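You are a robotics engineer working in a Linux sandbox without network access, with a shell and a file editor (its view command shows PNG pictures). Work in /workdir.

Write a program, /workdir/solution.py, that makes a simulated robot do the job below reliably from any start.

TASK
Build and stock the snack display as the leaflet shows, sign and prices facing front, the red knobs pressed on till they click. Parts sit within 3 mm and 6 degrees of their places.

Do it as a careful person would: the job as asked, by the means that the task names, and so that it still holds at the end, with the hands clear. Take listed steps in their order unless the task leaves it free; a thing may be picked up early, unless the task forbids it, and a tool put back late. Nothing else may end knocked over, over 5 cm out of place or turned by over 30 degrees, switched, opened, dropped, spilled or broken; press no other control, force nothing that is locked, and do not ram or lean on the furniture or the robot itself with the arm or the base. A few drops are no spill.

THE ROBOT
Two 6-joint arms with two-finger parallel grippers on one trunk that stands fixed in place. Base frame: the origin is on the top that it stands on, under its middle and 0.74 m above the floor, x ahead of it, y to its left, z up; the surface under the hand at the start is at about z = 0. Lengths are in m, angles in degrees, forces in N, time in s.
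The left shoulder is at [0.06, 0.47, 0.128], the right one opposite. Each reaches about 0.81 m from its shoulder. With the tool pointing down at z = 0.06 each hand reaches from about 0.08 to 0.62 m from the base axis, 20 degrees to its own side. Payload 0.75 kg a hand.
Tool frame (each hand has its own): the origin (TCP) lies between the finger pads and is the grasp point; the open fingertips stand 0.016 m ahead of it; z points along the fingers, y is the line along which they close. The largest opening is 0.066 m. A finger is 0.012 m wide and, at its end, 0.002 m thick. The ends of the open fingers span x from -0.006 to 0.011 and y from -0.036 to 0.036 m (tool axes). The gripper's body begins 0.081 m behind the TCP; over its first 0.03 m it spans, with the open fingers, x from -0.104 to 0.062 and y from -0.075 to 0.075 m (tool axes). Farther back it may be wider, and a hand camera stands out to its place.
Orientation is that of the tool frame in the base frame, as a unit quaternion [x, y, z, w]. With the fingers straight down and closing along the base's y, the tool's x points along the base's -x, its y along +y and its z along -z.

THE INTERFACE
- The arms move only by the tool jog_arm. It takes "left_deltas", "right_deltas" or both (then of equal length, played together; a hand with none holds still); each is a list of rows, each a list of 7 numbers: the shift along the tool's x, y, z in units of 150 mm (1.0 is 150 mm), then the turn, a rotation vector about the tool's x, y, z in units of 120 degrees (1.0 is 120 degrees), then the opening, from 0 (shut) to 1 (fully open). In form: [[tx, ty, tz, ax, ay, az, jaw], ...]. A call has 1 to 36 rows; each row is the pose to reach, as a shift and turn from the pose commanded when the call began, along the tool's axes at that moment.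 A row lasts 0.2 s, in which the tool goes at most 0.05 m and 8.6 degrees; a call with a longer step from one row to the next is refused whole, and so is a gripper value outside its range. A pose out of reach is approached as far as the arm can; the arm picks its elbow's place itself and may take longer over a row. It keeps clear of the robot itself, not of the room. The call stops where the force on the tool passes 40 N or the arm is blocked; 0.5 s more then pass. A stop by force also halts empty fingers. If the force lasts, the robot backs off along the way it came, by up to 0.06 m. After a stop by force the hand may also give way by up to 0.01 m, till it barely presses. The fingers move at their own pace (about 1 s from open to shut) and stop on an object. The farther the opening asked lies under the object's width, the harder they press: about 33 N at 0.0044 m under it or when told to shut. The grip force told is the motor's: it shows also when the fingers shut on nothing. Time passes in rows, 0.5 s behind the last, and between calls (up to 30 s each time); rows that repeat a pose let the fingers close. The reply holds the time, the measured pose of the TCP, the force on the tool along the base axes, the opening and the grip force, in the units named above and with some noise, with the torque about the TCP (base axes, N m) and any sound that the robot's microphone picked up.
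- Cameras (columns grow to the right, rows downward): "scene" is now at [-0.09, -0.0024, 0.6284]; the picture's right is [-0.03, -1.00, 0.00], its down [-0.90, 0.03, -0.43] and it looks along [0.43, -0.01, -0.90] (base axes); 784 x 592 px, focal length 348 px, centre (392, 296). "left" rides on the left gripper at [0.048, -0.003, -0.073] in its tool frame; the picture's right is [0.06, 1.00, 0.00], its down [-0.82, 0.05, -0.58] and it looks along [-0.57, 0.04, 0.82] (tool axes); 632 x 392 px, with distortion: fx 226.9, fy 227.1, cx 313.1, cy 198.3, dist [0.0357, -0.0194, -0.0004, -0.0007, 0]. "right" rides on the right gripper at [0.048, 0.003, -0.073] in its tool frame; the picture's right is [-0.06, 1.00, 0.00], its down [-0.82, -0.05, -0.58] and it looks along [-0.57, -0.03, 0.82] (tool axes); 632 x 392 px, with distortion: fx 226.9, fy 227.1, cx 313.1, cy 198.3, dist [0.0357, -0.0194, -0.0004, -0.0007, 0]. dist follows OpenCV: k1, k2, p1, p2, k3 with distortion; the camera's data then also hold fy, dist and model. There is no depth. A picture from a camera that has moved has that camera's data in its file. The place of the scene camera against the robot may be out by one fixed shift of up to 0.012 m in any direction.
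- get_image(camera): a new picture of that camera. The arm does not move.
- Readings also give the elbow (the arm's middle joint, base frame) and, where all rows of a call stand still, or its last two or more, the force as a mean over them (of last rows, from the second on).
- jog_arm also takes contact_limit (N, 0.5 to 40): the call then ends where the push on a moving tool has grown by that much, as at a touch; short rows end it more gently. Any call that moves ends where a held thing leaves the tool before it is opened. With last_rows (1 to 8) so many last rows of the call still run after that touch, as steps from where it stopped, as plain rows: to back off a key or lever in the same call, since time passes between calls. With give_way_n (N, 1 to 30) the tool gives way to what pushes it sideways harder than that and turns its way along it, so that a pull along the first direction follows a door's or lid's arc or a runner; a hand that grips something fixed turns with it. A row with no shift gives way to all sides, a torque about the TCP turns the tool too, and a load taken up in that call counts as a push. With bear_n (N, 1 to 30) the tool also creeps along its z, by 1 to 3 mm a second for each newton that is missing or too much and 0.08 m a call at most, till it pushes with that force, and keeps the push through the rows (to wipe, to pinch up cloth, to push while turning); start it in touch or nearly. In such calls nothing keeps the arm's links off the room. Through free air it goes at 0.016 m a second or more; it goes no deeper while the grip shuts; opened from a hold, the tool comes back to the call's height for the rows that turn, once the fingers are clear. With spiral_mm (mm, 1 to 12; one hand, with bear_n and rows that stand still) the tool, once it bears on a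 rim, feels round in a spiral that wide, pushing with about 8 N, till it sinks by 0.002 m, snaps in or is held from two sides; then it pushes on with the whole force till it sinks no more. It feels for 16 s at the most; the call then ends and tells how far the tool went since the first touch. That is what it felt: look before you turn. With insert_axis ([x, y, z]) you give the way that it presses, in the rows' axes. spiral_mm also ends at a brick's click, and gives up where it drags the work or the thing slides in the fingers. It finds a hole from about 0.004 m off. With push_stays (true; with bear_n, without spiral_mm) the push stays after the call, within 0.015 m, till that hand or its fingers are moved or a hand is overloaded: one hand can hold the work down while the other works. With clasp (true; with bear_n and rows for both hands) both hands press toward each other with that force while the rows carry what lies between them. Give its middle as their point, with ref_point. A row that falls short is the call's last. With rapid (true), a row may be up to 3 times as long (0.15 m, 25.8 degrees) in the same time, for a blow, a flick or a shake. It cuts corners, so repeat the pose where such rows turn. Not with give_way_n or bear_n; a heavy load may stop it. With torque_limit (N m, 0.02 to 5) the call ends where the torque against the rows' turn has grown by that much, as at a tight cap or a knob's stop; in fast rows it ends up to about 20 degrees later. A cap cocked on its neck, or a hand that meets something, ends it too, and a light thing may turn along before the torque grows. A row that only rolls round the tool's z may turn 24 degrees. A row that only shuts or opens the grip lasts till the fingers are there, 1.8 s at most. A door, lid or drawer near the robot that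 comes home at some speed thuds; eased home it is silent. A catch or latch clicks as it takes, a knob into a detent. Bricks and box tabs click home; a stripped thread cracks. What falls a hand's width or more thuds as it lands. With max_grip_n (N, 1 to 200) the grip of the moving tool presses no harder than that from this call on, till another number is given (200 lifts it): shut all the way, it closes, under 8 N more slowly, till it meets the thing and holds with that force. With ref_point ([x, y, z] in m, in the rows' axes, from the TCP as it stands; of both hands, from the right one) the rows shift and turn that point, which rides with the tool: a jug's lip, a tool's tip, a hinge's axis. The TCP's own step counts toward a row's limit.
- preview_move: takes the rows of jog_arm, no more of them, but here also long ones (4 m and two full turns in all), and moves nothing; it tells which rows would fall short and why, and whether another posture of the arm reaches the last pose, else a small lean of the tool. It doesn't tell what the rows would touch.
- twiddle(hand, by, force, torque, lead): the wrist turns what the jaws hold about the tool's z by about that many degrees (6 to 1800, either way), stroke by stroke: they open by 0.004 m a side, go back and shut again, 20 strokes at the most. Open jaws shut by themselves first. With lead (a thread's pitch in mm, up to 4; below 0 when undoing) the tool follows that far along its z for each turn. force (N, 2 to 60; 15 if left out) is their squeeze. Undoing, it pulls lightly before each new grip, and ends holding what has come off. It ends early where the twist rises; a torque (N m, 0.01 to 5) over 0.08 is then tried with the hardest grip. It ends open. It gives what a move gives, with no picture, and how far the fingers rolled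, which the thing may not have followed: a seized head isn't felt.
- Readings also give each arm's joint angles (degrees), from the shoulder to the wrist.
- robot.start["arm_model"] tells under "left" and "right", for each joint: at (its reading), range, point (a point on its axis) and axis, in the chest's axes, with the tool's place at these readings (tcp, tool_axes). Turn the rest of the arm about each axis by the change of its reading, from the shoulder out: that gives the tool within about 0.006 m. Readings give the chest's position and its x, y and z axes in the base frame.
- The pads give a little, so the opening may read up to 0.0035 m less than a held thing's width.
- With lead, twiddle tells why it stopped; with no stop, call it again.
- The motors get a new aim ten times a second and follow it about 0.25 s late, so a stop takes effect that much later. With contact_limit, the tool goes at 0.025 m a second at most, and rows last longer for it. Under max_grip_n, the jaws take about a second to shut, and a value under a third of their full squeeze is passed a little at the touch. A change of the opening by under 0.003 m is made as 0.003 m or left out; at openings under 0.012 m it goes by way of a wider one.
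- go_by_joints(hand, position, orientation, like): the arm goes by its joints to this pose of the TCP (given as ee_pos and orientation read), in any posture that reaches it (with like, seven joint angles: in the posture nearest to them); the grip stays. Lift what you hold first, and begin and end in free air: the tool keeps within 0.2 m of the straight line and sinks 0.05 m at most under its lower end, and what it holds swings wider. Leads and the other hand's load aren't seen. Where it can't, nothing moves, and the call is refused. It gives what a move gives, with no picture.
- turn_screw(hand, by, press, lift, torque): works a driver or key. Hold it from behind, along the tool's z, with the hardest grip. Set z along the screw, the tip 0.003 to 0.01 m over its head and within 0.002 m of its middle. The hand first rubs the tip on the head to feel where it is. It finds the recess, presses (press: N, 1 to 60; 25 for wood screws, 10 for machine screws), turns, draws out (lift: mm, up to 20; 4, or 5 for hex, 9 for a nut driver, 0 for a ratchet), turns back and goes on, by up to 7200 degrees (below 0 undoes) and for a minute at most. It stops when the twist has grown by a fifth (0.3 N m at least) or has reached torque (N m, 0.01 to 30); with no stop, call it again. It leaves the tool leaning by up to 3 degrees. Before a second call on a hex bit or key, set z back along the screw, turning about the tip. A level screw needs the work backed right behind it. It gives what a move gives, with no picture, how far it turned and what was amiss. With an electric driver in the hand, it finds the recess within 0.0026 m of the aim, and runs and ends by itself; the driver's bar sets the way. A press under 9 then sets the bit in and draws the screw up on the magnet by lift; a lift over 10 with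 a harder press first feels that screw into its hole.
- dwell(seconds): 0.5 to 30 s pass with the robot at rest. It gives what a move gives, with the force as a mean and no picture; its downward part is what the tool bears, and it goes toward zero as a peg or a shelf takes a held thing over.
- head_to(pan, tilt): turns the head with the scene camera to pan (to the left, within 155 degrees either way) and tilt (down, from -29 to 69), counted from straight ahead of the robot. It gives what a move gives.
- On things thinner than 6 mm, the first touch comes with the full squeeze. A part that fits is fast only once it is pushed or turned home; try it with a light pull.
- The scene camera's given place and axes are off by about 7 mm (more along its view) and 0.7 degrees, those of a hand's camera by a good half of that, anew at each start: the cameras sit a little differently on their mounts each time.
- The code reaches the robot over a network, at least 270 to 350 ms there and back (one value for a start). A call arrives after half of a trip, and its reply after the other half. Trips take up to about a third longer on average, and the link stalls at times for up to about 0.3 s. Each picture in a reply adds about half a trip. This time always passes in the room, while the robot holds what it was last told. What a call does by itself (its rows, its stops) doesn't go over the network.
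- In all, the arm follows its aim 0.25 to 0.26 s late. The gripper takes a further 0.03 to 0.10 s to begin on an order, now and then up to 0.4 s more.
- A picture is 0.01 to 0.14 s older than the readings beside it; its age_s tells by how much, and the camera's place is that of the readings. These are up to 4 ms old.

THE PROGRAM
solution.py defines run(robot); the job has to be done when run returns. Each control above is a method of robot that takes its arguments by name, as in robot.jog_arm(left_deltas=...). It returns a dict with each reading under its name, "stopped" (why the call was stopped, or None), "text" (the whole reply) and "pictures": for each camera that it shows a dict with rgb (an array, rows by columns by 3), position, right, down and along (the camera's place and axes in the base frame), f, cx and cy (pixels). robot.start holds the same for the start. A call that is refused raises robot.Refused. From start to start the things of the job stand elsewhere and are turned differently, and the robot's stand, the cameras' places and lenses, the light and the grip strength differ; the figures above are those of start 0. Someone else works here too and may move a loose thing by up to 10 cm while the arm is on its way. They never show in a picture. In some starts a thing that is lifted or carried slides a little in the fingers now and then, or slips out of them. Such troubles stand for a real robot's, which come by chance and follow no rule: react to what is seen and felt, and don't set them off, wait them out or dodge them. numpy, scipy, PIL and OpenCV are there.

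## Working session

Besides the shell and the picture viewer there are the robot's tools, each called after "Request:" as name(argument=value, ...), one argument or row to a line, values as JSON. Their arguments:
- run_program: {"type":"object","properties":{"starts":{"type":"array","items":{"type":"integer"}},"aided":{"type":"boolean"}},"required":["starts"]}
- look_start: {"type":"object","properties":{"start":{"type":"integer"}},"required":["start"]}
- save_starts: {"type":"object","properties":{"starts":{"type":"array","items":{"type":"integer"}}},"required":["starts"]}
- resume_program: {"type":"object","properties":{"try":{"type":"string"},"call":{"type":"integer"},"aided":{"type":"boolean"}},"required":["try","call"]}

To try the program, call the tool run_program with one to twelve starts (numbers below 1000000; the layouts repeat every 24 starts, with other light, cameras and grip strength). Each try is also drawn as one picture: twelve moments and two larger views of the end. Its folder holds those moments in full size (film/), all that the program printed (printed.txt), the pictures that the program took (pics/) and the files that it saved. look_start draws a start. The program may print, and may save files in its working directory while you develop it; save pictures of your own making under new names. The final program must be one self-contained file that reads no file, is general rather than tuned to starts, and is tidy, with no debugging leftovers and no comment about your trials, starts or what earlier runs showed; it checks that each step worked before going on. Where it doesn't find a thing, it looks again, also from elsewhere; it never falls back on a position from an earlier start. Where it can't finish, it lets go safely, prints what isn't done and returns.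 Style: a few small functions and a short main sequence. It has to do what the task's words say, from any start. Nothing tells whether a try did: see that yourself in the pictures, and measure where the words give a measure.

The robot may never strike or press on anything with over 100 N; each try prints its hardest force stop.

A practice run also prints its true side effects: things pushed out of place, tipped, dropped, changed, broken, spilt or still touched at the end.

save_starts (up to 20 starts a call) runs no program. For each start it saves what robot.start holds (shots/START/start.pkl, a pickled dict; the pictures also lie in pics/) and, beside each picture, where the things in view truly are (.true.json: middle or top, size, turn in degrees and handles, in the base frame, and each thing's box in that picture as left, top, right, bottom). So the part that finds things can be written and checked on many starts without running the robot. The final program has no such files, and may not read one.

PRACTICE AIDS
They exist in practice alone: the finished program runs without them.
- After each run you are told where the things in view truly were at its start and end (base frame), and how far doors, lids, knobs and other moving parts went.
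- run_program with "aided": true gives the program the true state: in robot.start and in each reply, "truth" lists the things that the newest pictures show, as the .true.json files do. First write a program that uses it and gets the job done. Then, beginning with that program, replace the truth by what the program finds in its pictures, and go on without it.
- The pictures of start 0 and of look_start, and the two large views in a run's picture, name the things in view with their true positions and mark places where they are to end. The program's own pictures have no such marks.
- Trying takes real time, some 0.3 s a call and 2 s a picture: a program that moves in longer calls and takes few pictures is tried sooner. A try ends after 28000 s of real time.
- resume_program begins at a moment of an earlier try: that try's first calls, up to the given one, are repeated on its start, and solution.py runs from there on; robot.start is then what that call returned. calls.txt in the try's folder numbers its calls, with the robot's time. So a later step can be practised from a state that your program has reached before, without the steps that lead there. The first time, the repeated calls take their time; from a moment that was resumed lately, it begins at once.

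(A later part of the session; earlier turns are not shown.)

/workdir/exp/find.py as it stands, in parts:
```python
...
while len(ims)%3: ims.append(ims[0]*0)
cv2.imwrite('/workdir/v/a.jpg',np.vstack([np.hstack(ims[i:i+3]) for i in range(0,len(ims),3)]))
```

Request:
run_program(
  starts=[96,97,98,99,100,101,102,103,104,105,106,107],
)

```text
start 96: the program ran to its end; ended at 725 s after 314 calls; force stops 0; side effects: none; picture: runs/033_start96/film.png
truly, at the start (base frame, m): display plinth middle [0.348, -0.066, 0.018], turned -87.0 degrees; riser middle [0.176, 0.012, 0.027], turned -144.0 degrees; bag shelf middle [0.004, 0.265, 0.012], turned 115.0 degrees; pink mini bag middle [0.245, -0.288, 0.04], turned 56.0 degrees; green mini bag middle [0.335, -0.423, 0.04], turned -132.0 degrees; blue mini bag middle [0.097, -0.302, 0.04], turned 164.0 degrees; sign mast middle [0.423, -0.231, 0.104], turned -82.0 degrees; riser middle [0.082, -0.051, 0.027], turned 103.0 degrees; bag shelf middle [0.311, 0.36, 0.012], turned -77.0 degrees; pink mini bag middle [0.415, -0.43, 0.04], turned -34.0 degrees; green mini bag middle [0.154, -0.201, 0.04], turned 37.0 degrees; blue mini bag middle [0.259, -0.453, 0.04], turned 123.0 degrees; sign mast middle [0.425, -0.349, 0.104], turned -67.0 degrees; header sign middle [0.5, 0.264, 0.028], turned 81.0 degrees; pink price tag middle [0.382, -0.518, 0.016], turned 153.0 degrees; green price tag middle [0.266, -0.365, 0.016], turned 44.0 degrees
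truly, at the end (base frame, m): display plinth middle [0.348, -0.066, 0.018], turned -87.0 degrees; riser middle [0.176, 0.012, 0.027], turned -144.0 degrees; bag shelf middle [0.004, 0.265, 0.012], turned 115.0 degrees; pink mini bag middle [0.245, -0.288, 0.04], turned 56.0 degrees; green mini bag middle [0.335, -0.423, 0.04], turned -132.0 degrees; blue mini bag middle [0.097, -0.302, 0.04], turned 164.0 degrees; sign mast middle [0.421, 0.036, 0.114], turned 65.0 degrees; riser middle [0.082, -0.051, 0.027], turned 103.0 degrees; bag shelf middle [0.311, 0.36, 0.012], turned -77.0 degrees; pink mini bag middle [0.415, -0.43, 0.04], turned -34.0 degrees; green mini bag middle [0.154, -0.201, 0.04], turned 37.0 degrees; blue mini bag middle [0.259, -0.453, 0.04], turned 123.0 degrees; sign mast middle [0.431, -0.159, 0.114], turned -25.0 degrees; header sign middle [0.426, -0.061, 0.178], turned -87.0 degrees; pink price tag middle [0.382, -0.518, 0.016], turned 153.0 degrees; green price tag middle [0.266, -0.365, 0.016], turned 44.0 degrees
Trouble: 32 is not a number from 1 to 30
Trouble: 32 is not a number from 1 to 30
Trouble: the knob has slipped out of the fingers
Trouble: no hand can take the knob any further
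Trouble: no hand can take the knob any further
Trouble: no hand can take the knob any further
Trouble: no hand can take the knob any further
Trouble: no hand can take the knob any further
Trouble: no hand can take the knob any further
Trouble: no hand can take the knob any further
Not in place: right knob, left riser, right riser, lower shelf, upper shelf, upper green bag, upper pink bag, upper blue bag, lower green bag, lower pink bag, lower blue bag, pink tag, green tag, blue tag

start 97: the program ran to its end; ended at 1450 s after 716 calls; force stops 0; side effects: none; picture: runs/033_start97/film.png
truly, at the start (base frame, m): display plinth middle [0.39, 0.008, 0.018], turned -89.0 degrees; riser middle [0.173, 0.304, 0.027], turned -127.0 degrees; bag shelf middle [0.369, 0.336, 0.012], turned 93.0 degrees; pink mini bag middle [0.358, -0.31, 0.04], turned -100.0 degrees; green mini bag middle [0.224, -0.48, 0.04], turned -107.0 degrees; blue mini bag middle [0.215, 0.075, 0.04], turned -166.0 degrees; sign mast middle [0.391, -0.165, 0.104], turned -89.0 degrees; riser middle [0.072, 0.113, 0.027], turned -174.0 degrees; bag shelf middle [0.58, 0.22, 0.012], turned -105.0 degrees; pink mini bag middle [0.464, -0.289, 0.04], turned 16.0 degrees; green mini bag middle [0.064, -0.282, 0.04], turned 15.0 degrees; blue mini bag middle [0.185, -0.272, 0.04], turned 166.0 degrees; sign mast middle [0.439, -0.2, 0.104], turned -78.0 degrees; header sign middle [0.467, 0.365, 0.028], turned 103.0 degrees; pink price tag middle [0.368, -0.242, 0.016], turned 48.0 degrees; green price tag middle [0.32, -0.178, 0.016], turned -166.0 degrees
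truly, at the end (base frame, m): display plinth middle [0.39, 0.008, 0.018], turned -89.0 degrees; riser middle [0.413, 0.117, 0.049], turned 132.0 degrees; bag shelf middle [0.354, 0.007, 0.034], turned -89.0 degrees; pink mini bag middle [0.353, 0.072, 0.07], turned 91.0 degrees; green mini bag middle [0.415, 0.009, 0.11], turned 90.0 degrees; blue mini bag middle [0.414, -0.058, 0.11], turned 90.0 degrees; sign mast middle [0.467, 0.107, 0.114], turned -16.0 degrees; riser middle [0.415, -0.099, 0.049], turned -49.0 degrees; bag shelf middle [0.414, 0.008, 0.074], turned -90.0 degrees; pink mini bag middle [0.414, 0.075, 0.11], turned -90.0 degrees; green mini bag middle [0.354, 0.008, 0.07], turned 91.0 degrees; blue mini bag middle [0.355, -0.059, 0.07], turned -89.0 degrees; sign mast middle [0.47, -0.088, 0.114], turned -46.0 degrees; header sign middle [0.468, 0.01, 0.178], turned -89.0 degrees; pink price tag middle [0.307, 0.073, 0.026], turned -89.0 degrees; green price tag middle [0.308, 0.007, 0.026], turned -89.0 degrees
The display is built and stocked.

start 98: the program ran to its end; ended at 1533 s after 690 calls; force stops 0; side effects: none; picture: runs/033_start98/film.png
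truly, at the start (base frame, m): display plinth middle [0.269, -0.06, 0.018], turned -4.0 degrees; riser middle [0.243, 0.206, 0.027], turned -19.0 degrees; bag shelf middle [0.322, 0.232, 0.012], turned -90.0 degrees; pink mini bag middle [0.501, -0.072, 0.04], turned -100.0 degrees; green mini bag middle [0.336, -0.376, 0.04], turned 175.0 degrees; blue mini bag middle [0.528, 0.019, 0.04], turned -53.0 degrees; sign mast middle [0.443, -0.209, 0.104], turned -111.0 degrees; riser middle [0.389, 0.097, 0.027], turned 178.0 degrees; bag shelf middle [0.404, 0.259, 0.012], turned -91.0 degrees; pink mini bag middle [0.136, -0.246, 0.04], turned 104.0 degrees; green mini bag middle [0.472, -0.438, 0.04], turned -145.0 degrees; blue mini bag middle [0.212, -0.494, 0.04], turned 85.0 degrees; sign mast middle [0.484, -0.281, 0.104], turned -79.0 degrees; header sign middle [0.526, 0.34, 0.028], turned 48.0 degrees; pink price tag middle [0.362, -0.234, 0.016], turned 151.0 degrees; green price tag middle [0.436, -0.259, 0.016], turned -77.0 degrees
truly, at the end (base frame, m): display plinth middle [0.269, -0.06, 0.018], turned -4.0 degrees; riser middle [0.163, -0.029, 0.049], turned 150.0 degrees; bag shelf middle [0.271, -0.036, 0.074], turned -4.0 degrees; pink mini bag middle [0.201, -0.091, 0.07], turned -4.0 degrees; green mini bag middle [0.266, -0.095, 0.07], turned -4.0 degrees; blue mini bag middle [0.338, -0.041, 0.11], turned -4.0 degrees; sign mast middle [0.176, 0.024, 0.114], turned 57.0 degrees; riser middle [0.379, -0.043, 0.049], turned -111.0 degrees; bag shelf middle [0.266, -0.096, 0.034], turned 176.0 degrees; pink mini bag middle [0.205, -0.031, 0.11], turned -4.0 degrees; green mini bag middle [0.272, -0.036, 0.11], turned -4.0 degrees; blue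 mini bag middle [0.331, -0.1, 0.07], turned -4.0 degrees; sign mast middle [0.372, 0.011, 0.114], turned 76.0 degrees; header sign middle [0.274, 0.017, 0.178], turned -4.0 degrees; pink price tag middle [0.198, -0.137, 0.026], turned -4.0 degrees; green price tag middle [0.264, -0.142, 0.026], turned -4.0 degrees
Trouble: the left arm cannot tip the shelf into its place
Trouble: the pink bag is not where it was
The display is built and stocked.

start 99: the program ran to its end; ended at 1803 s after 733 calls; force stops 3, the hardest at 44 N; side effects: none; picture: runs/033_start99/film.png
truly, at the start (base frame, m): display plinth middle [0.387, 0.062, 0.018], turned -100.0 degrees; riser middle [0.201, 0.075, 0.027], turned 141.0 degrees; bag shelf middle [0.327, 0.359, 0.012], turned -92.0 degrees; pink mini bag middle [0.178, -0.201, 0.04], turned -143.0 degrees; green mini bag middle [0.215, -0.322, 0.04], turned 75.0 degrees; blue mini bag middle [0.262, -0.417, 0.04], turned 99.0 degrees; sign mast middle [0.491, -0.168, 0.104], turned -61.0 degrees; riser middle [0.474, 0.253, 0.027], turned -90.0 degrees; bag shelf middle [0.394, 0.372, 0.012], turned -92.0 degrees; pink mini bag middle [0.475, -0.264, 0.04], turned -94.0 degrees; green mini bag middle [0.385, -0.144, 0.04], turned -143.0 degrees; blue mini bag middle [0.31, -0.273, 0.04], turned 43.0 degrees; sign mast middle [0.413, -0.202, 0.104], turned -59.0 degrees; header sign middle [0.588, 0.367, 0.028], turned -45.0 degrees; pink price tag middle [0.195, -0.13, 0.016], turned 55.0 degrees; green price tag middle [0.345, -0.355, 0.016], turned -44.0 degrees
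truly, at the end (base frame, m): display plinth middle [0.39, 0.062, 0.018], turned -98.0 degrees; riser middle [0.201, 0.075, 0.027], turned 141.0 degrees; bag shelf middle [0.327, 0.359, 0.012], turned -92.0 degrees; pink mini bag middle [0.178, -0.201, 0.04], turned -143.0 degrees; green mini bag middle [0.215, -0.322, 0.04], turned 75.0 degrees; blue mini bag middle [0.262, -0.417, 0.04], turned 99.0 degrees; sign mast middle [0.481, 0.147, 0.114], turned 65.0 degrees; riser middle [0.444, 0.268, 0.027], turned -81.0 degrees; bag shelf middle [0.389, 0.373, 0.012], turned -91.0 degrees; pink mini bag middle [0.475, -0.264, 0.04], turned -94.0 degrees; green mini bag middle [0.385, -0.144, 0.04], turned -143.0 degrees; blue mini bag middle [0.31, -0.273, 0.04], turned 43.0 degrees; sign mast middle [0.453, -0.047, 0.114], turned -159.0 degrees; header sign middle [0.532, 0.345, 0.011], turned -27.0 degrees; pink price tag middle [0.195, -0.13, 0.016], turned 55.0 degrees; green price tag middle [0.345, -0.355, 0.016], turned -44.0 degrees
Trouble: the header does not sit in its place
Trouble: the mast does not sit in its place
Trouble: the mast does not sit in its place
Trouble: the mast is not where it was
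Trouble: the left arm cannot reach that far
Trouble: the left arm fell short (stopped in row 9 (left hand): the force on the tool passed its limit at 40 N (the readings are from after the stop); the commanded pose is now the measured one)
Trouble: the mast is not where it was
Trouble: the mast is not where it was
Trouble: the mast is not where it was
Trouble: the left arm fell short (stopped in row 3 (left hand): the force on the tool passed its limit at 44 N (the readings are from after the stop); the commanded pose is now the measured one)
Trouble: the mast is not where it was
Trouble: no hand can take the header any further
Trouble: no hand can take the header any further
Trouble: no hand can take the header any further
Trouble: no hand can take the header any further
Trouble: no hand can take the header any further
Trouble: no hand can take the header any further
Trouble: no hand can take the header any further
Trouble: no hand can take the header any further
Trouble: no hand can take the header any further
Trouble: no hand can take the header any further
Not in place: header, left knob, right knob, left riser, right riser, lower shelf, upper shelf, upper green bag, upper pink bag, upper blue bag, lower green bag, lower pink bag, lower blue bag, pink tag, green tag, blue tag

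start 100: the program ran to its end; ended at 1576 s after 757 calls; force stops 0; side effects: none; picture: runs/033_start100/film.png
truly, at the start (base frame, m): display plinth middle [0.321, 0.014, 0.018], turned 91.0 degrees; riser middle [-0.014, 0.2, 0.027], turned 104.0 degrees; bag shelf middle [0.289, 0.29, 0.012], turned -89.0 degrees; pink mini bag middle [0.024, -0.287, 0.04], turned 159.0 degrees; green mini bag middle [0.175, -0.244, 0.04], turned 162.0 degrees; blue mini bag middle [0.246, -0.466, 0.04], turned 89.0 degrees; sign mast middle [0.382, -0.239, 0.104], turned -115.0 degrees; riser middle [0.138, 0.047, 0.027], turned 63.0 degrees; bag shelf middle [0.385, 0.334, 0.012], turned 99.0 degrees; pink mini bag middle [0.268, -0.303, 0.04], turned 162.0 degrees; green mini bag middle [0.378, -0.319, 0.04], turned 178.0 degrees; blue mini bag middle [0.158, -0.081, 0.04], turned 103.0 degrees; sign mast middle [0.327, -0.221, 0.104], turned -105.0 degrees; header sign middle [0.546, 0.221, 0.028], turned 97.0 degrees; pink price tag middle [0.095, -0.232, 0.016], turned -7.0 degrees; green price tag middle [0.09, -0.021, 0.016], turned 113.0 degrees
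truly, at the end (base frame, m): display plinth middle [0.321, 0.014, 0.018], turned 91.0 degrees; bag shelf middle [0.298, 0.014, 0.074], turned -89.0 degrees; pink mini bag middle [0.358, -0.052, 0.07], turned 91.0 degrees; green mini bag middle [0.356, 0.014, 0.07], turned 91.0 degrees; blue mini bag middle [0.354, 0.081, 0.07], turned 92.0 degrees; sign mast middle [0.241, 0.11, 0.114], turned -100.0 degrees; riser middle [0.3, -0.094, 0.049], turned 95.0 degrees; bag shelf middle [0.356, 0.015, 0.034], turned 91.0 degrees; pink mini bag middle [0.3, -0.051, 0.11], turned 91.0 degrees; green mini bag middle [0.298, 0.015, 0.11], turned -89.0 degrees; blue mini bag middle [0.297, 0.081, 0.11], turned 91.0 degrees; sign mast middle [0.245, -0.086, 0.114], turned 47.0 degrees; header sign middle [0.243, 0.012, 0.178], turned 91.0 degrees; pink price tag middle [0.405, -0.049, 0.026], turned 91.0 degrees; green price tag middle [0.403, 0.016, 0.026], turned 91.0 degrees; blue price tag middle [0.402, 0.082, 0.026], turned 91.0 degrees
Trouble: the right arm fell short (right hand out of reach, approached as far as the arm can)
The display is built and stocked.

start 101: the program ran to its end; ended at 1623 s after 765 calls; force stops 0; side effects: none; picture: runs/033_start101/film.png
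truly, at the start (base frame, m): display plinth middle [0.277, 0.057, 0.018], turned -80.0 degrees; riser middle [0.081, 0.29, 0.027], turned 139.0 degrees; bag shelf middle [0.227, 0.367, 0.012], turned -91.0 degrees; pink mini bag middle [0.345, -0.39, 0.04], turned -135.0 degrees; green mini bag middle [0.23, -0.303, 0.04], turned 80.0 degrees; blue mini bag middle [0.374, -0.278, 0.04], turned 176.0 degrees; sign mast middle [0.308, -0.127, 0.104], turned -108.0 degrees; riser middle [0.029, 0.115, 0.027], turned 176.0 degrees; bag shelf middle [0.326, 0.402, 0.012], turned -88.0 degrees; pink mini bag middle [0.135, -0.177, 0.04], turned -105.0 degrees; green mini bag middle [0.023, -0.25, 0.04], turned -93.0 degrees; blue mini bag middle [0.272, -0.403, 0.04], turned 55.0 degrees; sign mast middle [0.318, -0.177, 0.104], turned -111.0 degrees; header sign middle [0.477, 0.261, 0.028], turned -113.0 degrees; pink price tag middle [0.094, 0.037, 0.016], turned -33.0 degrees; green price tag middle [0.193, -0.184, 0.016], turned -84.0 degrees
truly, at the end (base frame, m): display plinth middle [0.277, 0.057, 0.018], turned -80.0 degrees; riser middle [0.282, 0.167, 0.049], turned -99.0 degrees; bag shelf middle [0.301, 0.06, 0.074], turned 100.0 degrees; pink mini bag middle [0.229, 0.116, 0.07], turned -80.0 degrees; green mini bag middle [0.301, 0.059, 0.11], turned -80.0 degrees; blue mini bag middle [0.312, -0.006, 0.11], turned -80.0 degrees; sign mast middle [0.337, 0.167, 0.114], turned -120.0 degrees; riser middle [0.319, -0.046, 0.049], turned -61.0 degrees; bag shelf middle [0.242, 0.05, 0.034], turned 100.0 degrees; pink mini bag middle [0.288, 0.124, 0.11], turned -80.0 degrees; green mini bag middle [0.243, 0.05, 0.07], turned 100.0 degrees; blue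 mini bag middle [0.254, -0.015, 0.07], turned -80.0 degrees; sign mast middle [0.371, -0.026, 0.114], turned -132.0 degrees; header sign middle [0.354, 0.07, 0.178], turned -80.0 degrees; pink price tag middle [0.185, 0.107, 0.026], turned -80.0 degrees; green price tag middle [0.196, 0.042, 0.026], turned -80.0 degrees
Trouble: the pink bag has slipped out of the fingers
The display is built and stocked.

start 102: the program ran to its end; ended at 1415 s after 656 calls; force stops 0; side effects: none; picture: runs/033_start102/film.png
truly, at the start (base frame, m): display plinth middle [0.335, 0.017, 0.018], turned -88.0 degrees; riser middle [0.035, 0.114, 0.027], turned -40.0 degrees; bag shelf middle [0.27, 0.323, 0.012], turned -88.0 degrees; pink mini bag middle [0.336, -0.269, 0.04], turned -123.0 degrees; green mini bag middle [0.03, -0.266, 0.04], turned 89.0 degrees; blue mini bag middle [0.246, -0.194, 0.04], turned 143.0 degrees; sign mast middle [0.336, -0.153, 0.104], turned -89.0 degrees; riser middle [0.15, -0.061, 0.027], turned 129.0 degrees; bag shelf middle [0.367, 0.309, 0.012], turned -87.0 degrees; pink mini bag middle [0.094, -0.318, 0.04], turned -94.0 degrees; green mini bag middle [0.183, -0.351, 0.04], turned 48.0 degrees; blue mini bag middle [0.094, -0.176, 0.04], turned 32.0 degrees; sign mast middle [0.417, -0.19, 0.104], turned -96.0 degrees; header sign middle [0.524, 0.256, 0.028], turned 34.0 degrees; pink price tag middle [0.283, -0.439, 0.016], turned 39.0 degrees; green price tag middle [0.175, 0.111, 0.016], turned 92.0 degrees
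truly, at the end (base frame, m): display plinth middle [0.335, 0.017, 0.018], turned -88.0 degrees; riser middle [0.364, -0.09, 0.049], turned 79.0 degrees; bag shelf middle [0.359, 0.018, 0.074], turned 92.0 degrees; pink mini bag middle [0.356, 0.084, 0.11], turned 92.0 degrees; green mini bag middle [0.359, 0.018, 0.11], turned -87.0 degrees; blue mini bag middle [0.302, -0.051, 0.07], turned -88.0 degrees; sign mast middle [0.409, 0.118, 0.114], turned -81.0 degrees; riser middle [0.355, 0.126, 0.049], turned -33.0 degrees; bag shelf middle [0.299, 0.015, 0.034], turned 92.0 degrees; pink mini bag middle [0.296, 0.082, 0.07], turned 92.0 degrees; green mini bag middle [0.3, 0.015, 0.07], turned -88.0 degrees; blue mini bag middle [0.361, -0.048, 0.11], turned -87.0 degrees; sign mast middle [0.418, -0.077, 0.114], turned -102.0 degrees; header sign middle [0.413, 0.02, 0.178], turned -88.0 degrees; pink price tag middle [0.251, 0.08, 0.026], turned -87.0 degrees; green price tag middle [0.253, 0.014, 0.026], turned -88.0 degrees
The display is built and stocked.

start 103: the program ran to its end; ended at 1525 s after 688 calls; force stops 0; side effects: none; picture: runs/033_start103/film.png
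truly, at the start (base frame, m): display plinth middle [0.415, 0.09, 0.018], turned -178.0 degrees; riser middle [0.187, 0.16, 0.027], turned 61.0 degrees; bag shelf middle [0.332, 0.361, 0.012], turned -92.0 degrees; pink mini bag middle [0.175, 0.03, 0.04], turned -152.0 degrees; green mini bag middle [0.301, -0.384, 0.04], turned 116.0 degrees; blue mini bag middle [0.338, -0.092, 0.04], turned 71.0 degrees; sign mast middle [0.417, -0.096, 0.104], turned -83.0 degrees; riser middle [0.224, 0.227, 0.027], turned 175.0 degrees; bag shelf middle [0.424, 0.353, 0.012], turned -91.0 degrees; pink mini bag middle [0.447, -0.4, 0.04], turned -67.0 degrees; green mini bag middle [0.479, -0.271, 0.04], turned -68.0 degrees; blue mini bag middle [0.245, -0.03, 0.04], turned -77.0 degrees; sign mast middle [0.361, -0.181, 0.104], turned -112.0 degrees; header sign middle [0.543, 0.357, 0.028], turned 90.0 degrees; pink price tag middle [0.074, -0.109, 0.016], turned -33.0 degrees; green price tag middle [0.107, 0.034, 0.016], turned -161.0 degrees
truly, at the end (base frame, m): display plinth middle [0.415, 0.09, 0.018], turned -178.0 degrees; riser middle [0.308, 0.062, 0.049], turned -136.0 degrees; bag shelf middle [0.415, 0.066, 0.074], turned 2.0 degrees; pink mini bag middle [0.48, 0.127, 0.07], turned 2.0 degrees; green mini bag middle [0.414, 0.126, 0.07], turned -178.0 degrees; blue mini bag middle [0.348, 0.124, 0.07], turned -179.0 degrees; sign mast middle [0.516, 0.015, 0.114], turned -73.0 degrees; riser middle [0.523, 0.07, 0.049], turned -72.0 degrees; bag shelf middle [0.414, 0.126, 0.034], turned 2.0 degrees; pink mini bag middle [0.481, 0.07, 0.11], turned 2.0 degrees; green mini bag middle [0.415, 0.067, 0.11], turned 2.0 degrees; blue mini bag middle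 [0.348, 0.063, 0.11], turned -178.0 degrees; sign mast middle [0.319, 0.008, 0.114], turned -105.0 degrees; header sign middle [0.418, 0.012, 0.178], turned -178.0 degrees; pink price tag middle [0.478, 0.174, 0.026], turned -178.0 degrees; green price tag middle [0.412, 0.171, 0.026], turned -178.0 degrees
The display is built and stocked.

start 104: the program ran to its end; ended at 1245 s after 599 calls; force stops 0; side effects: none; picture: runs/033_start104/film.png
truly, at the start (base frame, m): display plinth middle [0.292, 0.036, 0.018], turned 13.0 degrees; riser middle [0.157, 0.23, 0.027], turned -1.0 degrees; bag shelf middle [0.265, 0.308, 0.012], turned -91.0 degrees; pink mini bag middle [0.346, -0.332, 0.04], turned -15.0 degrees; green mini bag middle [0.34, -0.458, 0.04], turned -42.0 degrees; blue mini bag middle [0.51, 0.0, 0.04], turned -60.0 degrees; sign mast middle [0.372, -0.136, 0.104], turned -106.0 degrees; riser middle [0.514, 0.294, 0.027], turned 172.0 degrees; bag shelf middle [0.342, 0.308, 0.012], turned -90.0 degrees; pink mini bag middle [0.24, -0.352, 0.04], turned -68.0 degrees; green mini bag middle [0.199, -0.211, 0.04], turned 52.0 degrees; blue mini bag middle [0.042, -0.203, 0.04], turned 180.0 degrees; sign mast middle [0.35, -0.276, 0.104], turned -71.0 degrees; header sign middle [0.48, 0.387, 0.028], turned -20.0 degrees; pink price tag middle [0.418, -0.308, 0.016], turned -58.0 degrees; green price tag middle [0.14, -0.162, 0.016], turned -135.0 degrees
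truly, at the end (base frame, m): display plinth middle [0.292, 0.036, 0.018], turned 13.0 degrees; bag shelf middle [0.286, 0.058, 0.074], turned -167.0 degrees; pink mini bag middle [0.223, 0.043, 0.11], turned -167.0 degrees; green mini bag middle [0.3, 0.0, 0.07], turned -168.0 degrees; blue mini bag middle [0.351, 0.073, 0.11], turned 12.0 degrees; sign mast middle [0.369, 0.133, 0.114], turned -124.0 degrees; riser middle [0.181, 0.034, 0.049], turned 75.0 degrees; bag shelf middle [0.3, 0.001, 0.034], turned -167.0 degrees; pink mini bag middle [0.235, -0.015, 0.07], turned -167.0 degrees; green mini bag middle [0.285, 0.058, 0.11], turned 12.0 degrees; blue mini bag middle [0.365, 0.015, 0.07], turned -167.0 degrees; sign mast middle [0.178, 0.09, 0.114], turned -56.0 degrees; header sign middle [0.274, 0.112, 0.178], turned 13.0 degrees; pink price tag middle [0.246, -0.059, 0.026], turned 13.0 degrees; green price tag middle [0.31, -0.044, 0.026], turned 13.0 degrees; blue price tag middle [0.375, -0.029, 0.026], turned 13.0 degrees
Trouble: the riser is not where it was
The display is built and stocked.

start 105: the program ran to its end; ended at 1719 s after 884 calls; force stops 0; side effects: none; picture: runs/033_start105/film.png
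truly, at the start (base frame, m): display plinth middle [0.359, 0.072, 0.018], turned -91.0 degrees; riser middle [0.164, 0.288, 0.027], turned -64.0 degrees; bag shelf middle [0.318, 0.401, 0.012], turned -86.0 degrees; pink mini bag middle [0.322, -0.352, 0.04], turned -80.0 degrees; green mini bag middle [0.096, 0.022, 0.04], turned -82.0 degrees; blue mini bag middle [0.238, -0.257, 0.04], turned -76.0 degrees; sign mast middle [0.43, -0.103, 0.104], turned -95.0 degrees; riser middle [0.464, 0.318, 0.027], turned 145.0 degrees; bag shelf middle [0.402, 0.378, 0.012], turned -90.0 degrees; pink mini bag middle [0.355, -0.442, 0.04], turned -10.0 degrees; green mini bag middle [0.126, -0.105, 0.04], turned -55.0 degrees; blue mini bag middle [0.44, -0.394, 0.04], turned 117.0 degrees; sign mast middle [0.415, -0.216, 0.104], turned -66.0 degrees; header sign middle [0.612, 0.399, 0.028], turned 91.0 degrees; pink price tag middle [0.269, -0.115, 0.016], turned -48.0 degrees; green price tag middle [0.169, 0.224, 0.016], turned 73.0 degrees
truly, at the end (base frame, m): display plinth middle [0.359, 0.072, 0.018], turned -91.0 degrees; riser middle [0.381, -0.036, 0.049], turned 153.0 degrees; bag shelf middle [0.383, 0.072, 0.074], turned 88.0 degrees; pink mini bag middle [0.325, 0.139, 0.07], turned 89.0 degrees; green mini bag middle [0.322, 0.072, 0.07], turned 89.0 degrees; blue mini bag middle [0.381, 0.006, 0.11], turned 89.0 degrees; sign mast middle [0.44, 0.168, 0.114], turned -118.0 degrees; bag shelf middle [0.323, 0.073, 0.034], turned 89.0 degrees; pink mini bag middle [0.385, 0.137, 0.11], turned 88.0 degrees; green mini bag middle [0.383, 0.072, 0.11], turned 89.0 degrees; blue mini bag middle [0.321, 0.008, 0.07], turned 89.0 degrees; sign mast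 middle [0.435, -0.028, 0.114], turned 72.0 degrees; header sign middle [0.437, 0.07, 0.178], turned -92.0 degrees; pink price tag middle [0.279, 0.14, 0.026], turned -91.0 degrees; green price tag middle [0.278, 0.074, 0.026], turned -91.0 degrees; blue price tag middle [0.276, 0.008, 0.026], turned -91.0 degrees
Trouble: the blue tag does not go in
The display is built and stocked.

start 106: the program ran to its end; ended at 1944 s after 997 calls; force stops 0; side effects: none; picture: runs/033_start106/film.png
truly, at the start (base frame, m): display plinth middle [0.362, -0.012, 0.018], turned -93.0 degrees; riser middle [0.189, 0.213, 0.027], turned -75.0 degrees; bag shelf middle [0.312, 0.319, 0.012], turned 88.0 degrees; pink mini bag middle [0.24, -0.446, 0.04], turned -59.0 degrees; green mini bag middle [0.437, -0.34, 0.04], turned -69.0 degrees; blue mini bag middle [0.07, -0.19, 0.04], turned 119.0 degrees; sign mast middle [0.426, -0.219, 0.104], turned -122.0 degrees; riser middle [0.217, 0.067, 0.027], turned -122.0 degrees; bag shelf middle [0.414, 0.355, 0.012], turned -90.0 degrees; pink mini bag middle [0.268, -0.269, 0.04], turned -107.0 degrees; green mini bag middle [0.512, 0.14, 0.04], turned 53.0 degrees; blue mini bag middle [0.358, -0.258, 0.04], turned 13.0 degrees; sign mast middle [0.456, -0.274, 0.104], turned -74.0 degrees; header sign middle [0.555, 0.351, 0.028], turned 148.0 degrees; pink price tag middle [0.405, -0.466, 0.016], turned -168.0 degrees; green price tag middle [0.37, -0.311, 0.016], turned 131.0 degrees
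truly, at the end (base frame, m): display plinth middle [0.362, -0.012, 0.018], turned -93.0 degrees; riser middle [0.379, -0.121, 0.049], turned 86.0 degrees; bag shelf middle [0.385, -0.014, 0.074], turned -93.0 degrees; pink mini bag middle [0.329, 0.057, 0.07], turned 87.0 degrees; green mini bag middle [0.385, -0.013, 0.11], turned -93.0 degrees; blue mini bag middle [0.321, -0.075, 0.07], turned -94.0 degrees; sign mast middle [0.445, 0.081, 0.114], turned -4.0 degrees; riser middle [0.391, 0.094, 0.049], turned 25.0 degrees; bag shelf middle [0.325, -0.01, 0.034], turned 87.0 degrees; pink mini bag middle [0.389, 0.052, 0.11], turned 87.0 degrees; green mini bag middle [0.325, -0.01, 0.07], turned 87.0 degrees; blue mini bag middle [0.38, -0.079, 0.11], turned -93.0 degrees; sign mast middle [0.434, -0.115, 0.114], turned 72.0 degrees; header sign middle [0.439, -0.017, 0.178], turned -93.0 degrees; pink price tag middle [0.283, 0.059, 0.026], turned -93.0 degrees; green price tag middle [0.28, -0.007, 0.026], turned -94.0 degrees
Trouble: the header does not go in
Trouble: the knob is not where it was
Trouble: 32 is not a number from 1 to 30
The display is built and stocked.

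start 107: the program ran to its end; ended at 1572 s after 737 calls; force stops 0; side effects: none; picture: runs/033_start107/film.png
truly, at the start (base frame, m): display plinth middle [0.426, 0.1, 0.018], turned -179.0 degrees; riser middle [0.232, 0.276, 0.027], turned -33.0 degrees; bag shelf middle [0.328, 0.511, 0.012], turned -88.0 degrees; pink mini bag middle [0.296, -0.121, 0.04], turned 55.0 degrees; green mini bag middle [0.439, -0.417, 0.04], turned 34.0 degrees; blue mini bag middle [0.249, 0.007, 0.04], turned 114.0 degrees; sign mast middle [0.4, -0.185, 0.104], turned -72.0 degrees; riser middle [0.498, 0.271, 0.027], turned 56.0 degrees; bag shelf middle [0.414, 0.342, 0.012], turned -92.0 degrees; pink mini bag middle [0.141, -0.336, 0.04], turned 9.0 degrees; green mini bag middle [0.187, -0.192, 0.04], turned 74.0 degrees; blue mini bag middle [0.315, -0.045, 0.04], turned -160.0 degrees; sign mast middle [0.4, -0.081, 0.104], turned -110.0 degrees; header sign middle [0.607, 0.327, 0.028], turned -93.0 degrees; pink price tag middle [0.321, -0.201, 0.016], turned -117.0 degrees; green price tag middle [0.463, -0.079, 0.016], turned -137.0 degrees
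truly, at the end (base frame, m): display plinth middle [0.427, 0.1, 0.018], turned -179.0 degrees; riser middle [0.319, 0.074, 0.049], turned 103.0 degrees; bag shelf middle [0.427, 0.076, 0.074], turned 1.0 degrees; pink mini bag middle [0.494, 0.078, 0.11], turned -179.0 degrees; green mini bag middle [0.427, 0.137, 0.07], turned -179.0 degrees; blue mini bag middle [0.361, 0.075, 0.11], turned 1.0 degrees; sign mast middle [0.33, 0.021, 0.114], turned -69.0 degrees; bag shelf middle [0.426, 0.136, 0.034], turned 1.0 degrees; pink mini bag middle [0.493, 0.137, 0.07], turned 1.0 degrees; green mini bag middle [0.427, 0.077, 0.11], turned 1.0 degrees; blue mini bag middle [0.361, 0.135, 0.07], turned -179.0 degrees; sign mast middle [0.526, 0.023, 0.114], turned -19.0 degrees; header sign middle [0.428, 0.022, 0.178], turned -179.0 degrees; pink price tag middle [0.492, 0.183, 0.026], turned -179.0 degrees; green price tag middle [0.426, 0.181, 0.026], turned -179.0 degrees; blue price tag middle [0.36, 0.181, 0.026], turned -179.0 degrees
The display is built and stocked.
```

View /workdir/runs/033_start96/film.png

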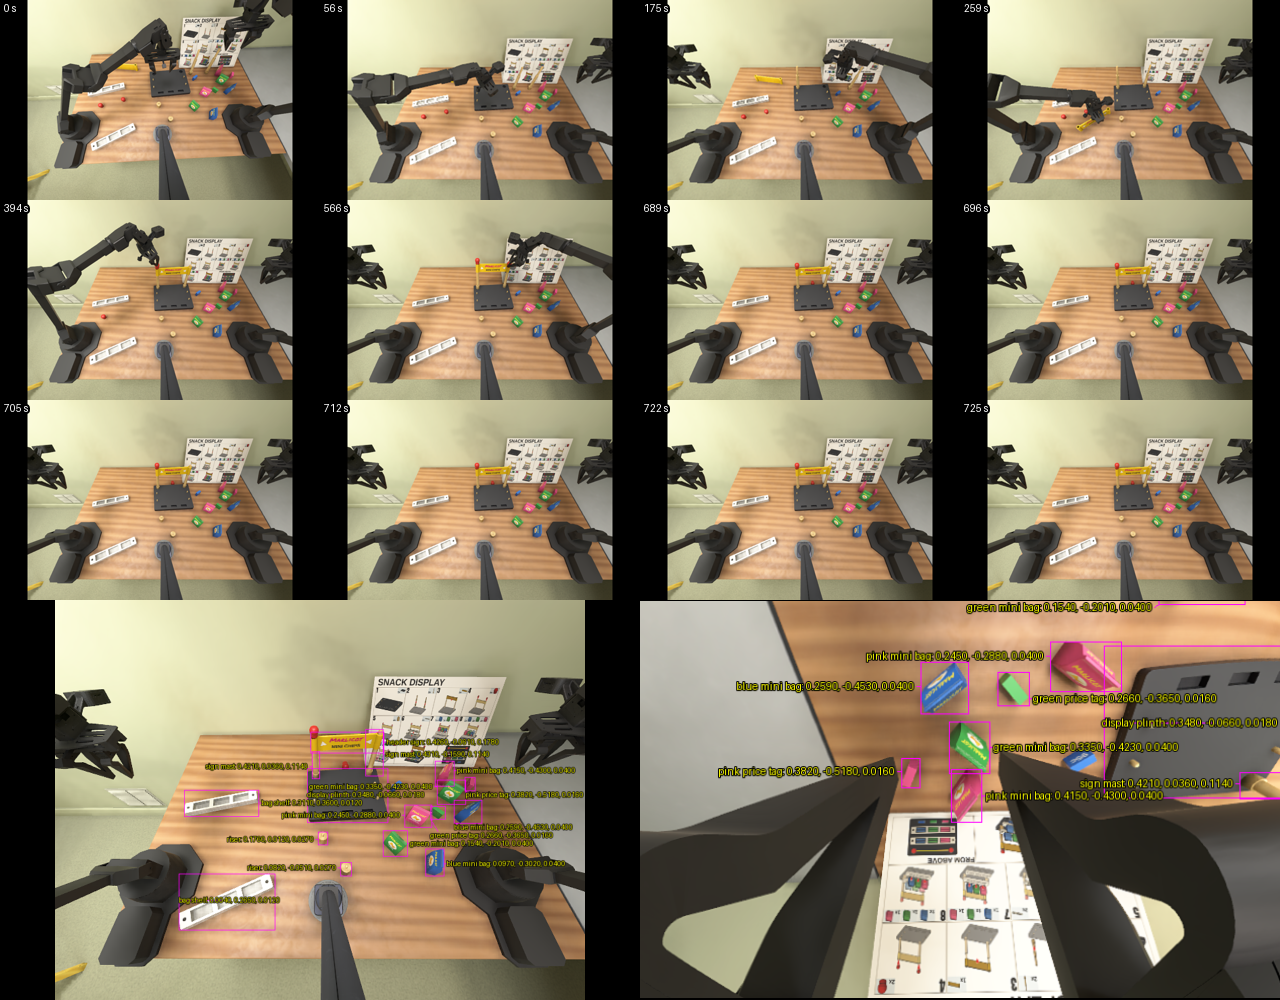

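```bash
cd /workdir && ls runs/033_start96 runs/033_start96/pics | head -30; ls runs/033_start96/pics | wc -l; sed -n 1,5p runs/033_start96/calls.txt; tail -n +100 runs/033_start96/calls.txt | cut -c1-150 | awk '{printf "%s | ", $0} END {print ""}' | cut -c1-6000
```

```text
runs/033_start96:
calls.txt
film
film.png
pics
printed.txt
solution.py

runs/033_start96/pics:
000_left.json
000_left.png
000_right.json
000_right.png
000_scene.json
000_scene.png
008_scene.json
008_scene.png
011_right.json
011_right.png
014_right.json
014_right.png
018_right.json
018_right.png
024_left.json
024_left.png
027_left.json
027_left.png
031_left.json
031_left.png
034_left.json
230
1 2.2 s jog_arm
2 3.9 s jog_arm
3 5.3 s head_to
4 9.2 s jog_arm
5 11.4 s jog_arm
100 262.7 s jog_arm | 101 263.0 s get_image | 102 268.3 s jog_arm | 103 269.8 s jog_arm | 104 274.3 s jog_arm | 105 274.6 s get_image | 106 278.4 s jog_arm | 107 280.3 s jog_arm | 108 282.4 s jog_arm | 109 284.0 s jog_arm | 110 286.2 s jog_arm | 111 286.5 s get_image | 112 293.0 s jog_arm | 113 293.3 s get_image | 114 297.0 s jog_arm | 115 298.7 s jog_arm | 116 299.0 s get_image | 117 301.9 s jog_arm | 118 302.2 s get_image | 119 305.0 s jog_arm | 120 306.4 s jog_arm | 121 307.9 s jog_arm | 122 309.3 s jog_arm | 123 310.8 s jog_arm | 124 311.1 s get_image | 125 314.2 s jog_arm | 126 314.6 s get_image | 127 318.6 s jog_arm | 128 319.0 s get_image | 129 321.6 s jog_arm | 130 324.2 s jog_arm | 131 324.5 s get_image | 132 325.8 s get_image | 133 332.9 s jog_arm | 134 334.5 s jog_arm | 135 338.4 s jog_arm | 136 338.8 s get_image | 137 341.9 s jog_arm | 138 342.2 s get_image | 139 345.3 s jog_arm | 140 347.2 s jog_arm | 141 348.8 s jog_arm | 142 350.9 s jog_arm | 143 351.2 s get_image | 144 360.4 s jog_arm | 145 360.8 s get_image | 146 364.2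 s jog_arm | 147 365.9 s jog_arm | 148 366.2 s get_image | 149 369.1 s jog_arm | 150 369.5 s get_image | 151 372.1 s jog_arm | 152 373.6 s jog_arm | 153 375.1 s jog_arm | 154 376.5 s jog_arm | 155 378.2 s jog_arm | 156 378.5 s get_image | 157 381.9 s jog_arm | 158 383.9 s jog_arm | 159 388.8 s jog_arm | 160 390.6 s jog_arm | 161 393.3 s jog_arm | 162 393.7 s get_image | 163 398.5 s jog_arm | 164 399.7 s jog_arm | 165 403.4 s jog_arm | 166 403.8 s get_image | 167 406.9 s jog_arm | 168 407.3 s get_image | 169 410.1 s jog_arm | 170 411.7 s jog_arm | 171 413.8 s jog_arm | 172 414.1 s get_image | 173 421.6 s jog_arm | 174 421.9 s get_image | 175 425.3 s jog_arm | 176 426.6 s jog_arm | 177 428.2 s jog_arm | 178 430.5 s jog_arm | 179 430.8 s get_image | 180 439.3 s jog_arm | 181 440.8 s jog_arm | 182 446.3 s jog_arm | 183 446.6 s get_image | 184 449.8 s jog_arm | 185 450.1 s get_image | 186 453.3 s jog_arm | 187 455.0 s jog_arm | 188 457.1 s jog_arm | 189 457.4 s get_image | 190 465.3 s jog_arm | 191 465.6 s get_image | 192 468.9 s jog_arm | 193 470.6 s jog_arm | 194 470.9 s get_image | 195 473.2 s jog_arm | 196 474.7 s jog_arm | 197 476.1 s jog_arm | 198 477.6 s jog_arm | 199 479.0 s jog_arm | 200 479.4 s get_image | 201 482.3 s jog_arm | 202 484.4 s jog_arm | 203 486.4 s jog_arm | 204 489.2 s jog_arm | 205 489.6 s get_image | 206 494.4 s jog_arm | 207 494.7 s get_image | 208 501.0 s jog_arm | 209 502.9 s jog_arm | 210 503.2 s get_image | 211 507.0 s jog_arm | 212 508.2 s jog_arm | 213 509.7 s jog_arm | 214 512.0 s jog_arm | 215 512.3 s get_image | 216 513.4 s get_image | 217 518.3 s jog_arm | 218 519.5 s jog_arm | 219 522.5 s jog_arm | 220 522.8 s get_image | 221 526.1 s jog_arm | 222 526.4 s get_image | 223 529.8 s jog_arm | 224 531.3 s jog_arm | 225 533.4 s jog_arm | 226 533.7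 s get_image | 227 541.3 s jog_arm | 228 541.7 s get_image | 229 544.5 s jog_arm | 230 546.2 s jog_arm | 231 546.5 s get_image | 232 549.2 s jog_arm | 233 550.6 s jog_arm | 234 552.1 s jog_arm | 235 553.7 s jog_arm | 236 555.1 s jog_arm | 237 555.5 s get_image | 238 558.8 s jog_arm | 239 560.8 s jog_arm | 240 562.9 s jog_arm | 241 565.7 s jog_arm | 242 566.0 s get_image | 243 571.3 s jog_arm | 244 571.7 s get_image | 245 578.2 s jog_arm | 246 578.6 s get_image | 247 582.1 s jog_arm | 248 583.3 s jog_arm | 249 584.8 s jog_arm | 250 587.1 s jog_arm | 251 587.4 s get_image | 252 588.5 s get_image | 253 592.5 s jog_arm | 254 594.2 s jog_arm | 255 598.9 s jog_arm | 256 599.2 s get_image | 257 602.9 s jog_arm | 258 604.7 s jog_arm | 259 606.2 s jog_arm | 260 608.7 s jog_arm | 261 610.1 s jog_arm | 262 612.6 s jog_arm | 263 617.2 s jog_arm | 264 617.5 s get_image | 265 620.6 s jog_arm | 266 625.9 s jog_arm | 267 626.3 s get_image | 268 629.3 s jog_arm | 269 629.6 s get_image | 270 632.9 s jog_arm | 271 634.7 s jog_arm | 272 636.8 s jog_arm | 273 637.1 s get_image | 274 643.9 s jog_arm | 275 646.4 s jog_arm | 276 648.2 s jog_arm | 277 648.6 s get_image | 278 653.8 s jog_arm | 279 654.1 s get_image | 280 658.7 s jog_arm | 281 659.1 s get_image | 282 663.0 s jog_arm | 283 663.3 s get_image | 284 670.2 s jog_arm | 285 671.9 s jog_arm | 286 672.2 s get_image | 287 679.7 s jog_arm | 288 680.0 s get_image | 289 682.1 s get_image | 290 684.9 s get_image | 291 688.8 s jog_arm | 292 689.1 s get_image | 293 690.3 s get_image | 294 693.8 s get_image | 295 695.0 s get_image | 296 696.3 s get_image | 297 699.8 s get_image | 298 700.8 s get_image | 299 702.0 s get_image | 300 704.9 s get_image | 301 705.9 s get_image | 302 707.1 s get_image | 303 710.5 s get_image | 304 711.7 s get_image | 305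 712.9 s get_image | 306 716.2 s get_image | 307 717.4 s get_image | 308 718.5 s get_image | 309 721.3 s get_image | 310 722.4 s get_image | 311 723.4 s get_image | 312 724.5 s get_image | 
```

```bash
cd /workdir && cat > exp/pics.py <<'P'
import sys,glob,cv2,numpy as np
run=sys.argv[1]; ims=[]
for n in sys.argv[2:]:
    f=glob.glob('/workdir/runs/%s/pics/%03d_*.png'%(run,int(n)))[0]
    im=cv2.imread(f); im=cv2.resize(im,(632,392)) if im.shape[1]!=632 else im
    cv2.putText(im,f.split('/')[-1],(5,18),0,.6,(0,255,255),2); ims.append(im)
while len(ims)%3: ims.append(ims[0]*0)
cv2.imwrite('/workdir/v/a.jpg',np.vstack([np.hstack(ims[i:i+3]) for i in range(0,len(ims),3)]),[1,88])
P
python exp/pics.py 033_start96 189 191 194 200 205 207 226 231 237 242 244 246
```

```text
Traceback (most recent call last):
  File "/workdir/exp/pics.py", line 4, in <module>
    f=glob.glob('/workdir/runs/%s/pics/%03d_*.png'%(run,int(n)))[0]
      ~~~~~~~~~~~~~~~~~~~~~~~~~~~~~~~~~~~~~~~~~~~~~~~~~~~~~~~~~~^^^
IndexError: list index out of range
```

View /workdir/v/a.jpg

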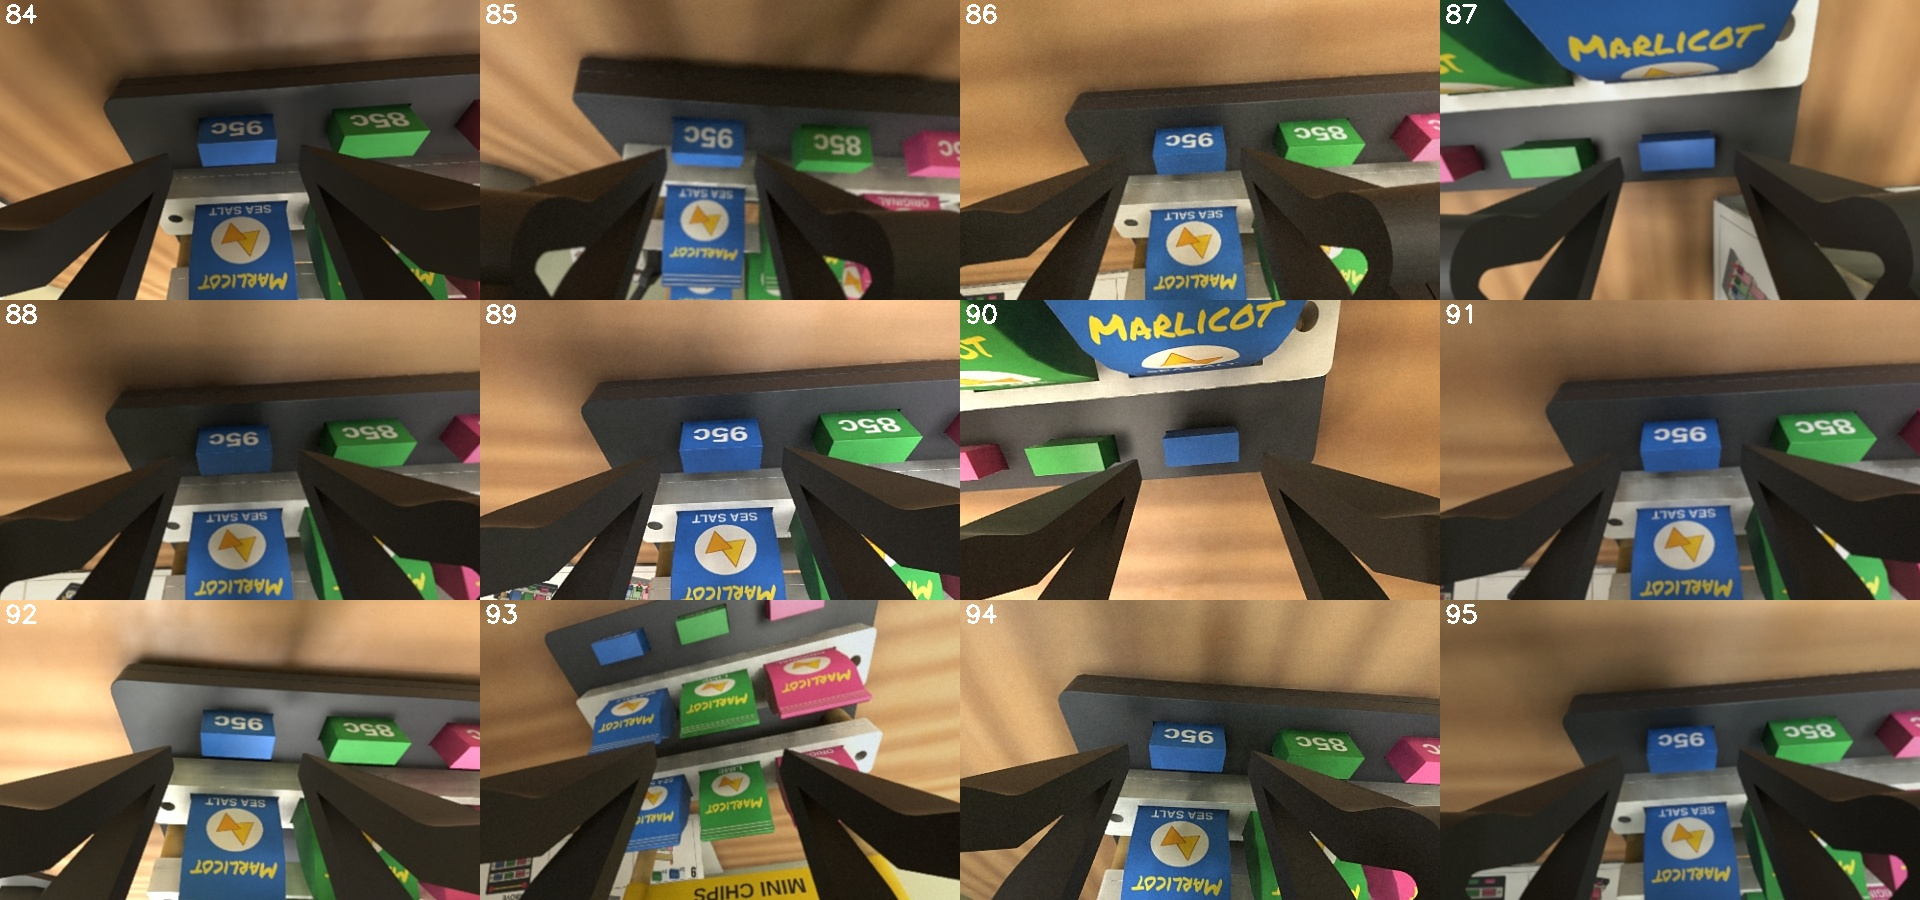

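```bash
cd /workdir && ls runs/033_start96/pics/*.png | sed 's/.*\///; s/.png//' | tr '\n' ' '; cat runs/033_start96/pics/200_*.json | head -c 900; echo; ls runs/033_start96/film
```

```text
000_left 000_right 000_scene 008_scene 011_right 014_right 018_right 024_left 027_left 031_left 034_left 038_right 040_right 041_scene 045_right 050_right 054_right 058_right 064_right 067_right 070_right 071_scene 077_right 082_right 084_right 088_right 090_right 097_right 099_right 103_right 104_scene 110_left 112_left 117_left 119_left 125_left 130_right 136_right 139_right 142_right 144_right 151_right 153_right 155_right 158_right 159_scene 163_left 165_left 171_left 173_left 177_left 179_left 185_left 192_scene 196_left 198_left 202_left 205_left 210_left 215_right 217_right 221_right 223_right 227_right 233_right 238_scene 240_scene 243_right 248_right 249_scene 253_right 255_right 259_right 262_right 265_right 271_right 276_scene 278_scene 280_right 285_right 286_scene 290_right 298_scene 301_right 303_right 307_right 311_scene 313_scene 315_right 317_right 320_right 322_right 323_scene 324_scene 326_scene 327_scene 328_scene 329_scene 330_scene 331_scene 332_scene 333_scene 334_scene 335_scene 336_scene 337_scene 338_scene 339_scene 340_scene 341_scene 342_scene 343_scene 344_scene 345_scene 346_scene 
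00_0s.png
01_56s.png
02_175s.png
03_259s.png
04_394s.png
05_566s.png
06_689s.png
07_696s.png
08_705s.png
09_712s.png
10_722s.png
11_725s.pngcat: 'runs/033_start96/pics/200_*.json': No such file or directory
```

```bash
cd /workdir && python exp/pics.py 033_start96 217 221 223 227 233 243 255 262 265 271 280 290 301 303 307
```

```text
(no output)
```

View /workdir/v/a.jpg

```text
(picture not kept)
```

```bash
cd /workdir && ls runs/033_start99/pics/*.png | sed 's/.*\///; s/.png//' | head -150 | tr '\n' ' '
```

```text
000_left 000_right 000_scene 008_scene 011_left 014_left 018_left 022_right 026_right 031_right 037_left 041_right 044_right 046_right 047_scene 052_right 055_right 059_right 065_right 068_right 075_right 079_right 081_right 083_right 090_right 093_right 096_right 098_right 105_right 108_right 110_right 113_right 119_right 123_right 125_right 127_right 132_right 136_right 138_right 144_right 148_right 150_right 152_right 158_right 161_right 164_right 165_scene 169_right 176_right 180_right 183_right 189_right 191_right 195_right 196_scene 200_left 202_left 207_left 209_left 212_left 214_left 221_left 224_left 226_left 233_left 237_left 239_left 246_left 249_left 251_left 253_left 259_left 263_left 269_left 273_left 275_left 281_left 284_left 286_left 292_left 297_left 299_left 301_left 307_left 309_left 311_left 314_left 317_left 319_left 321_left 322_scene 324_scene 326_left 329_right 331_right 335_right 338_left 340_left 343_left 346_left 347_scene 349_left 351_left 354_left 355_scene 358_scene 360_left 362_left 364_left 367_left 368_scene 371_right 373_right 376_right 377_scene 380_scene 382_right 385_left 388_left 391_left 392_scene 395_left 397_left 398_scene 400_scene 402_left 404_left 406_left 408_left 410_left 412_left 415_right 417_right 420_left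 423_left 426_right 428_right 430_right 432_right 435_left 437_left 439_left 443_left 444_scene 447_left 448_scene 450_scene 452_left 454_left 456_left 
```

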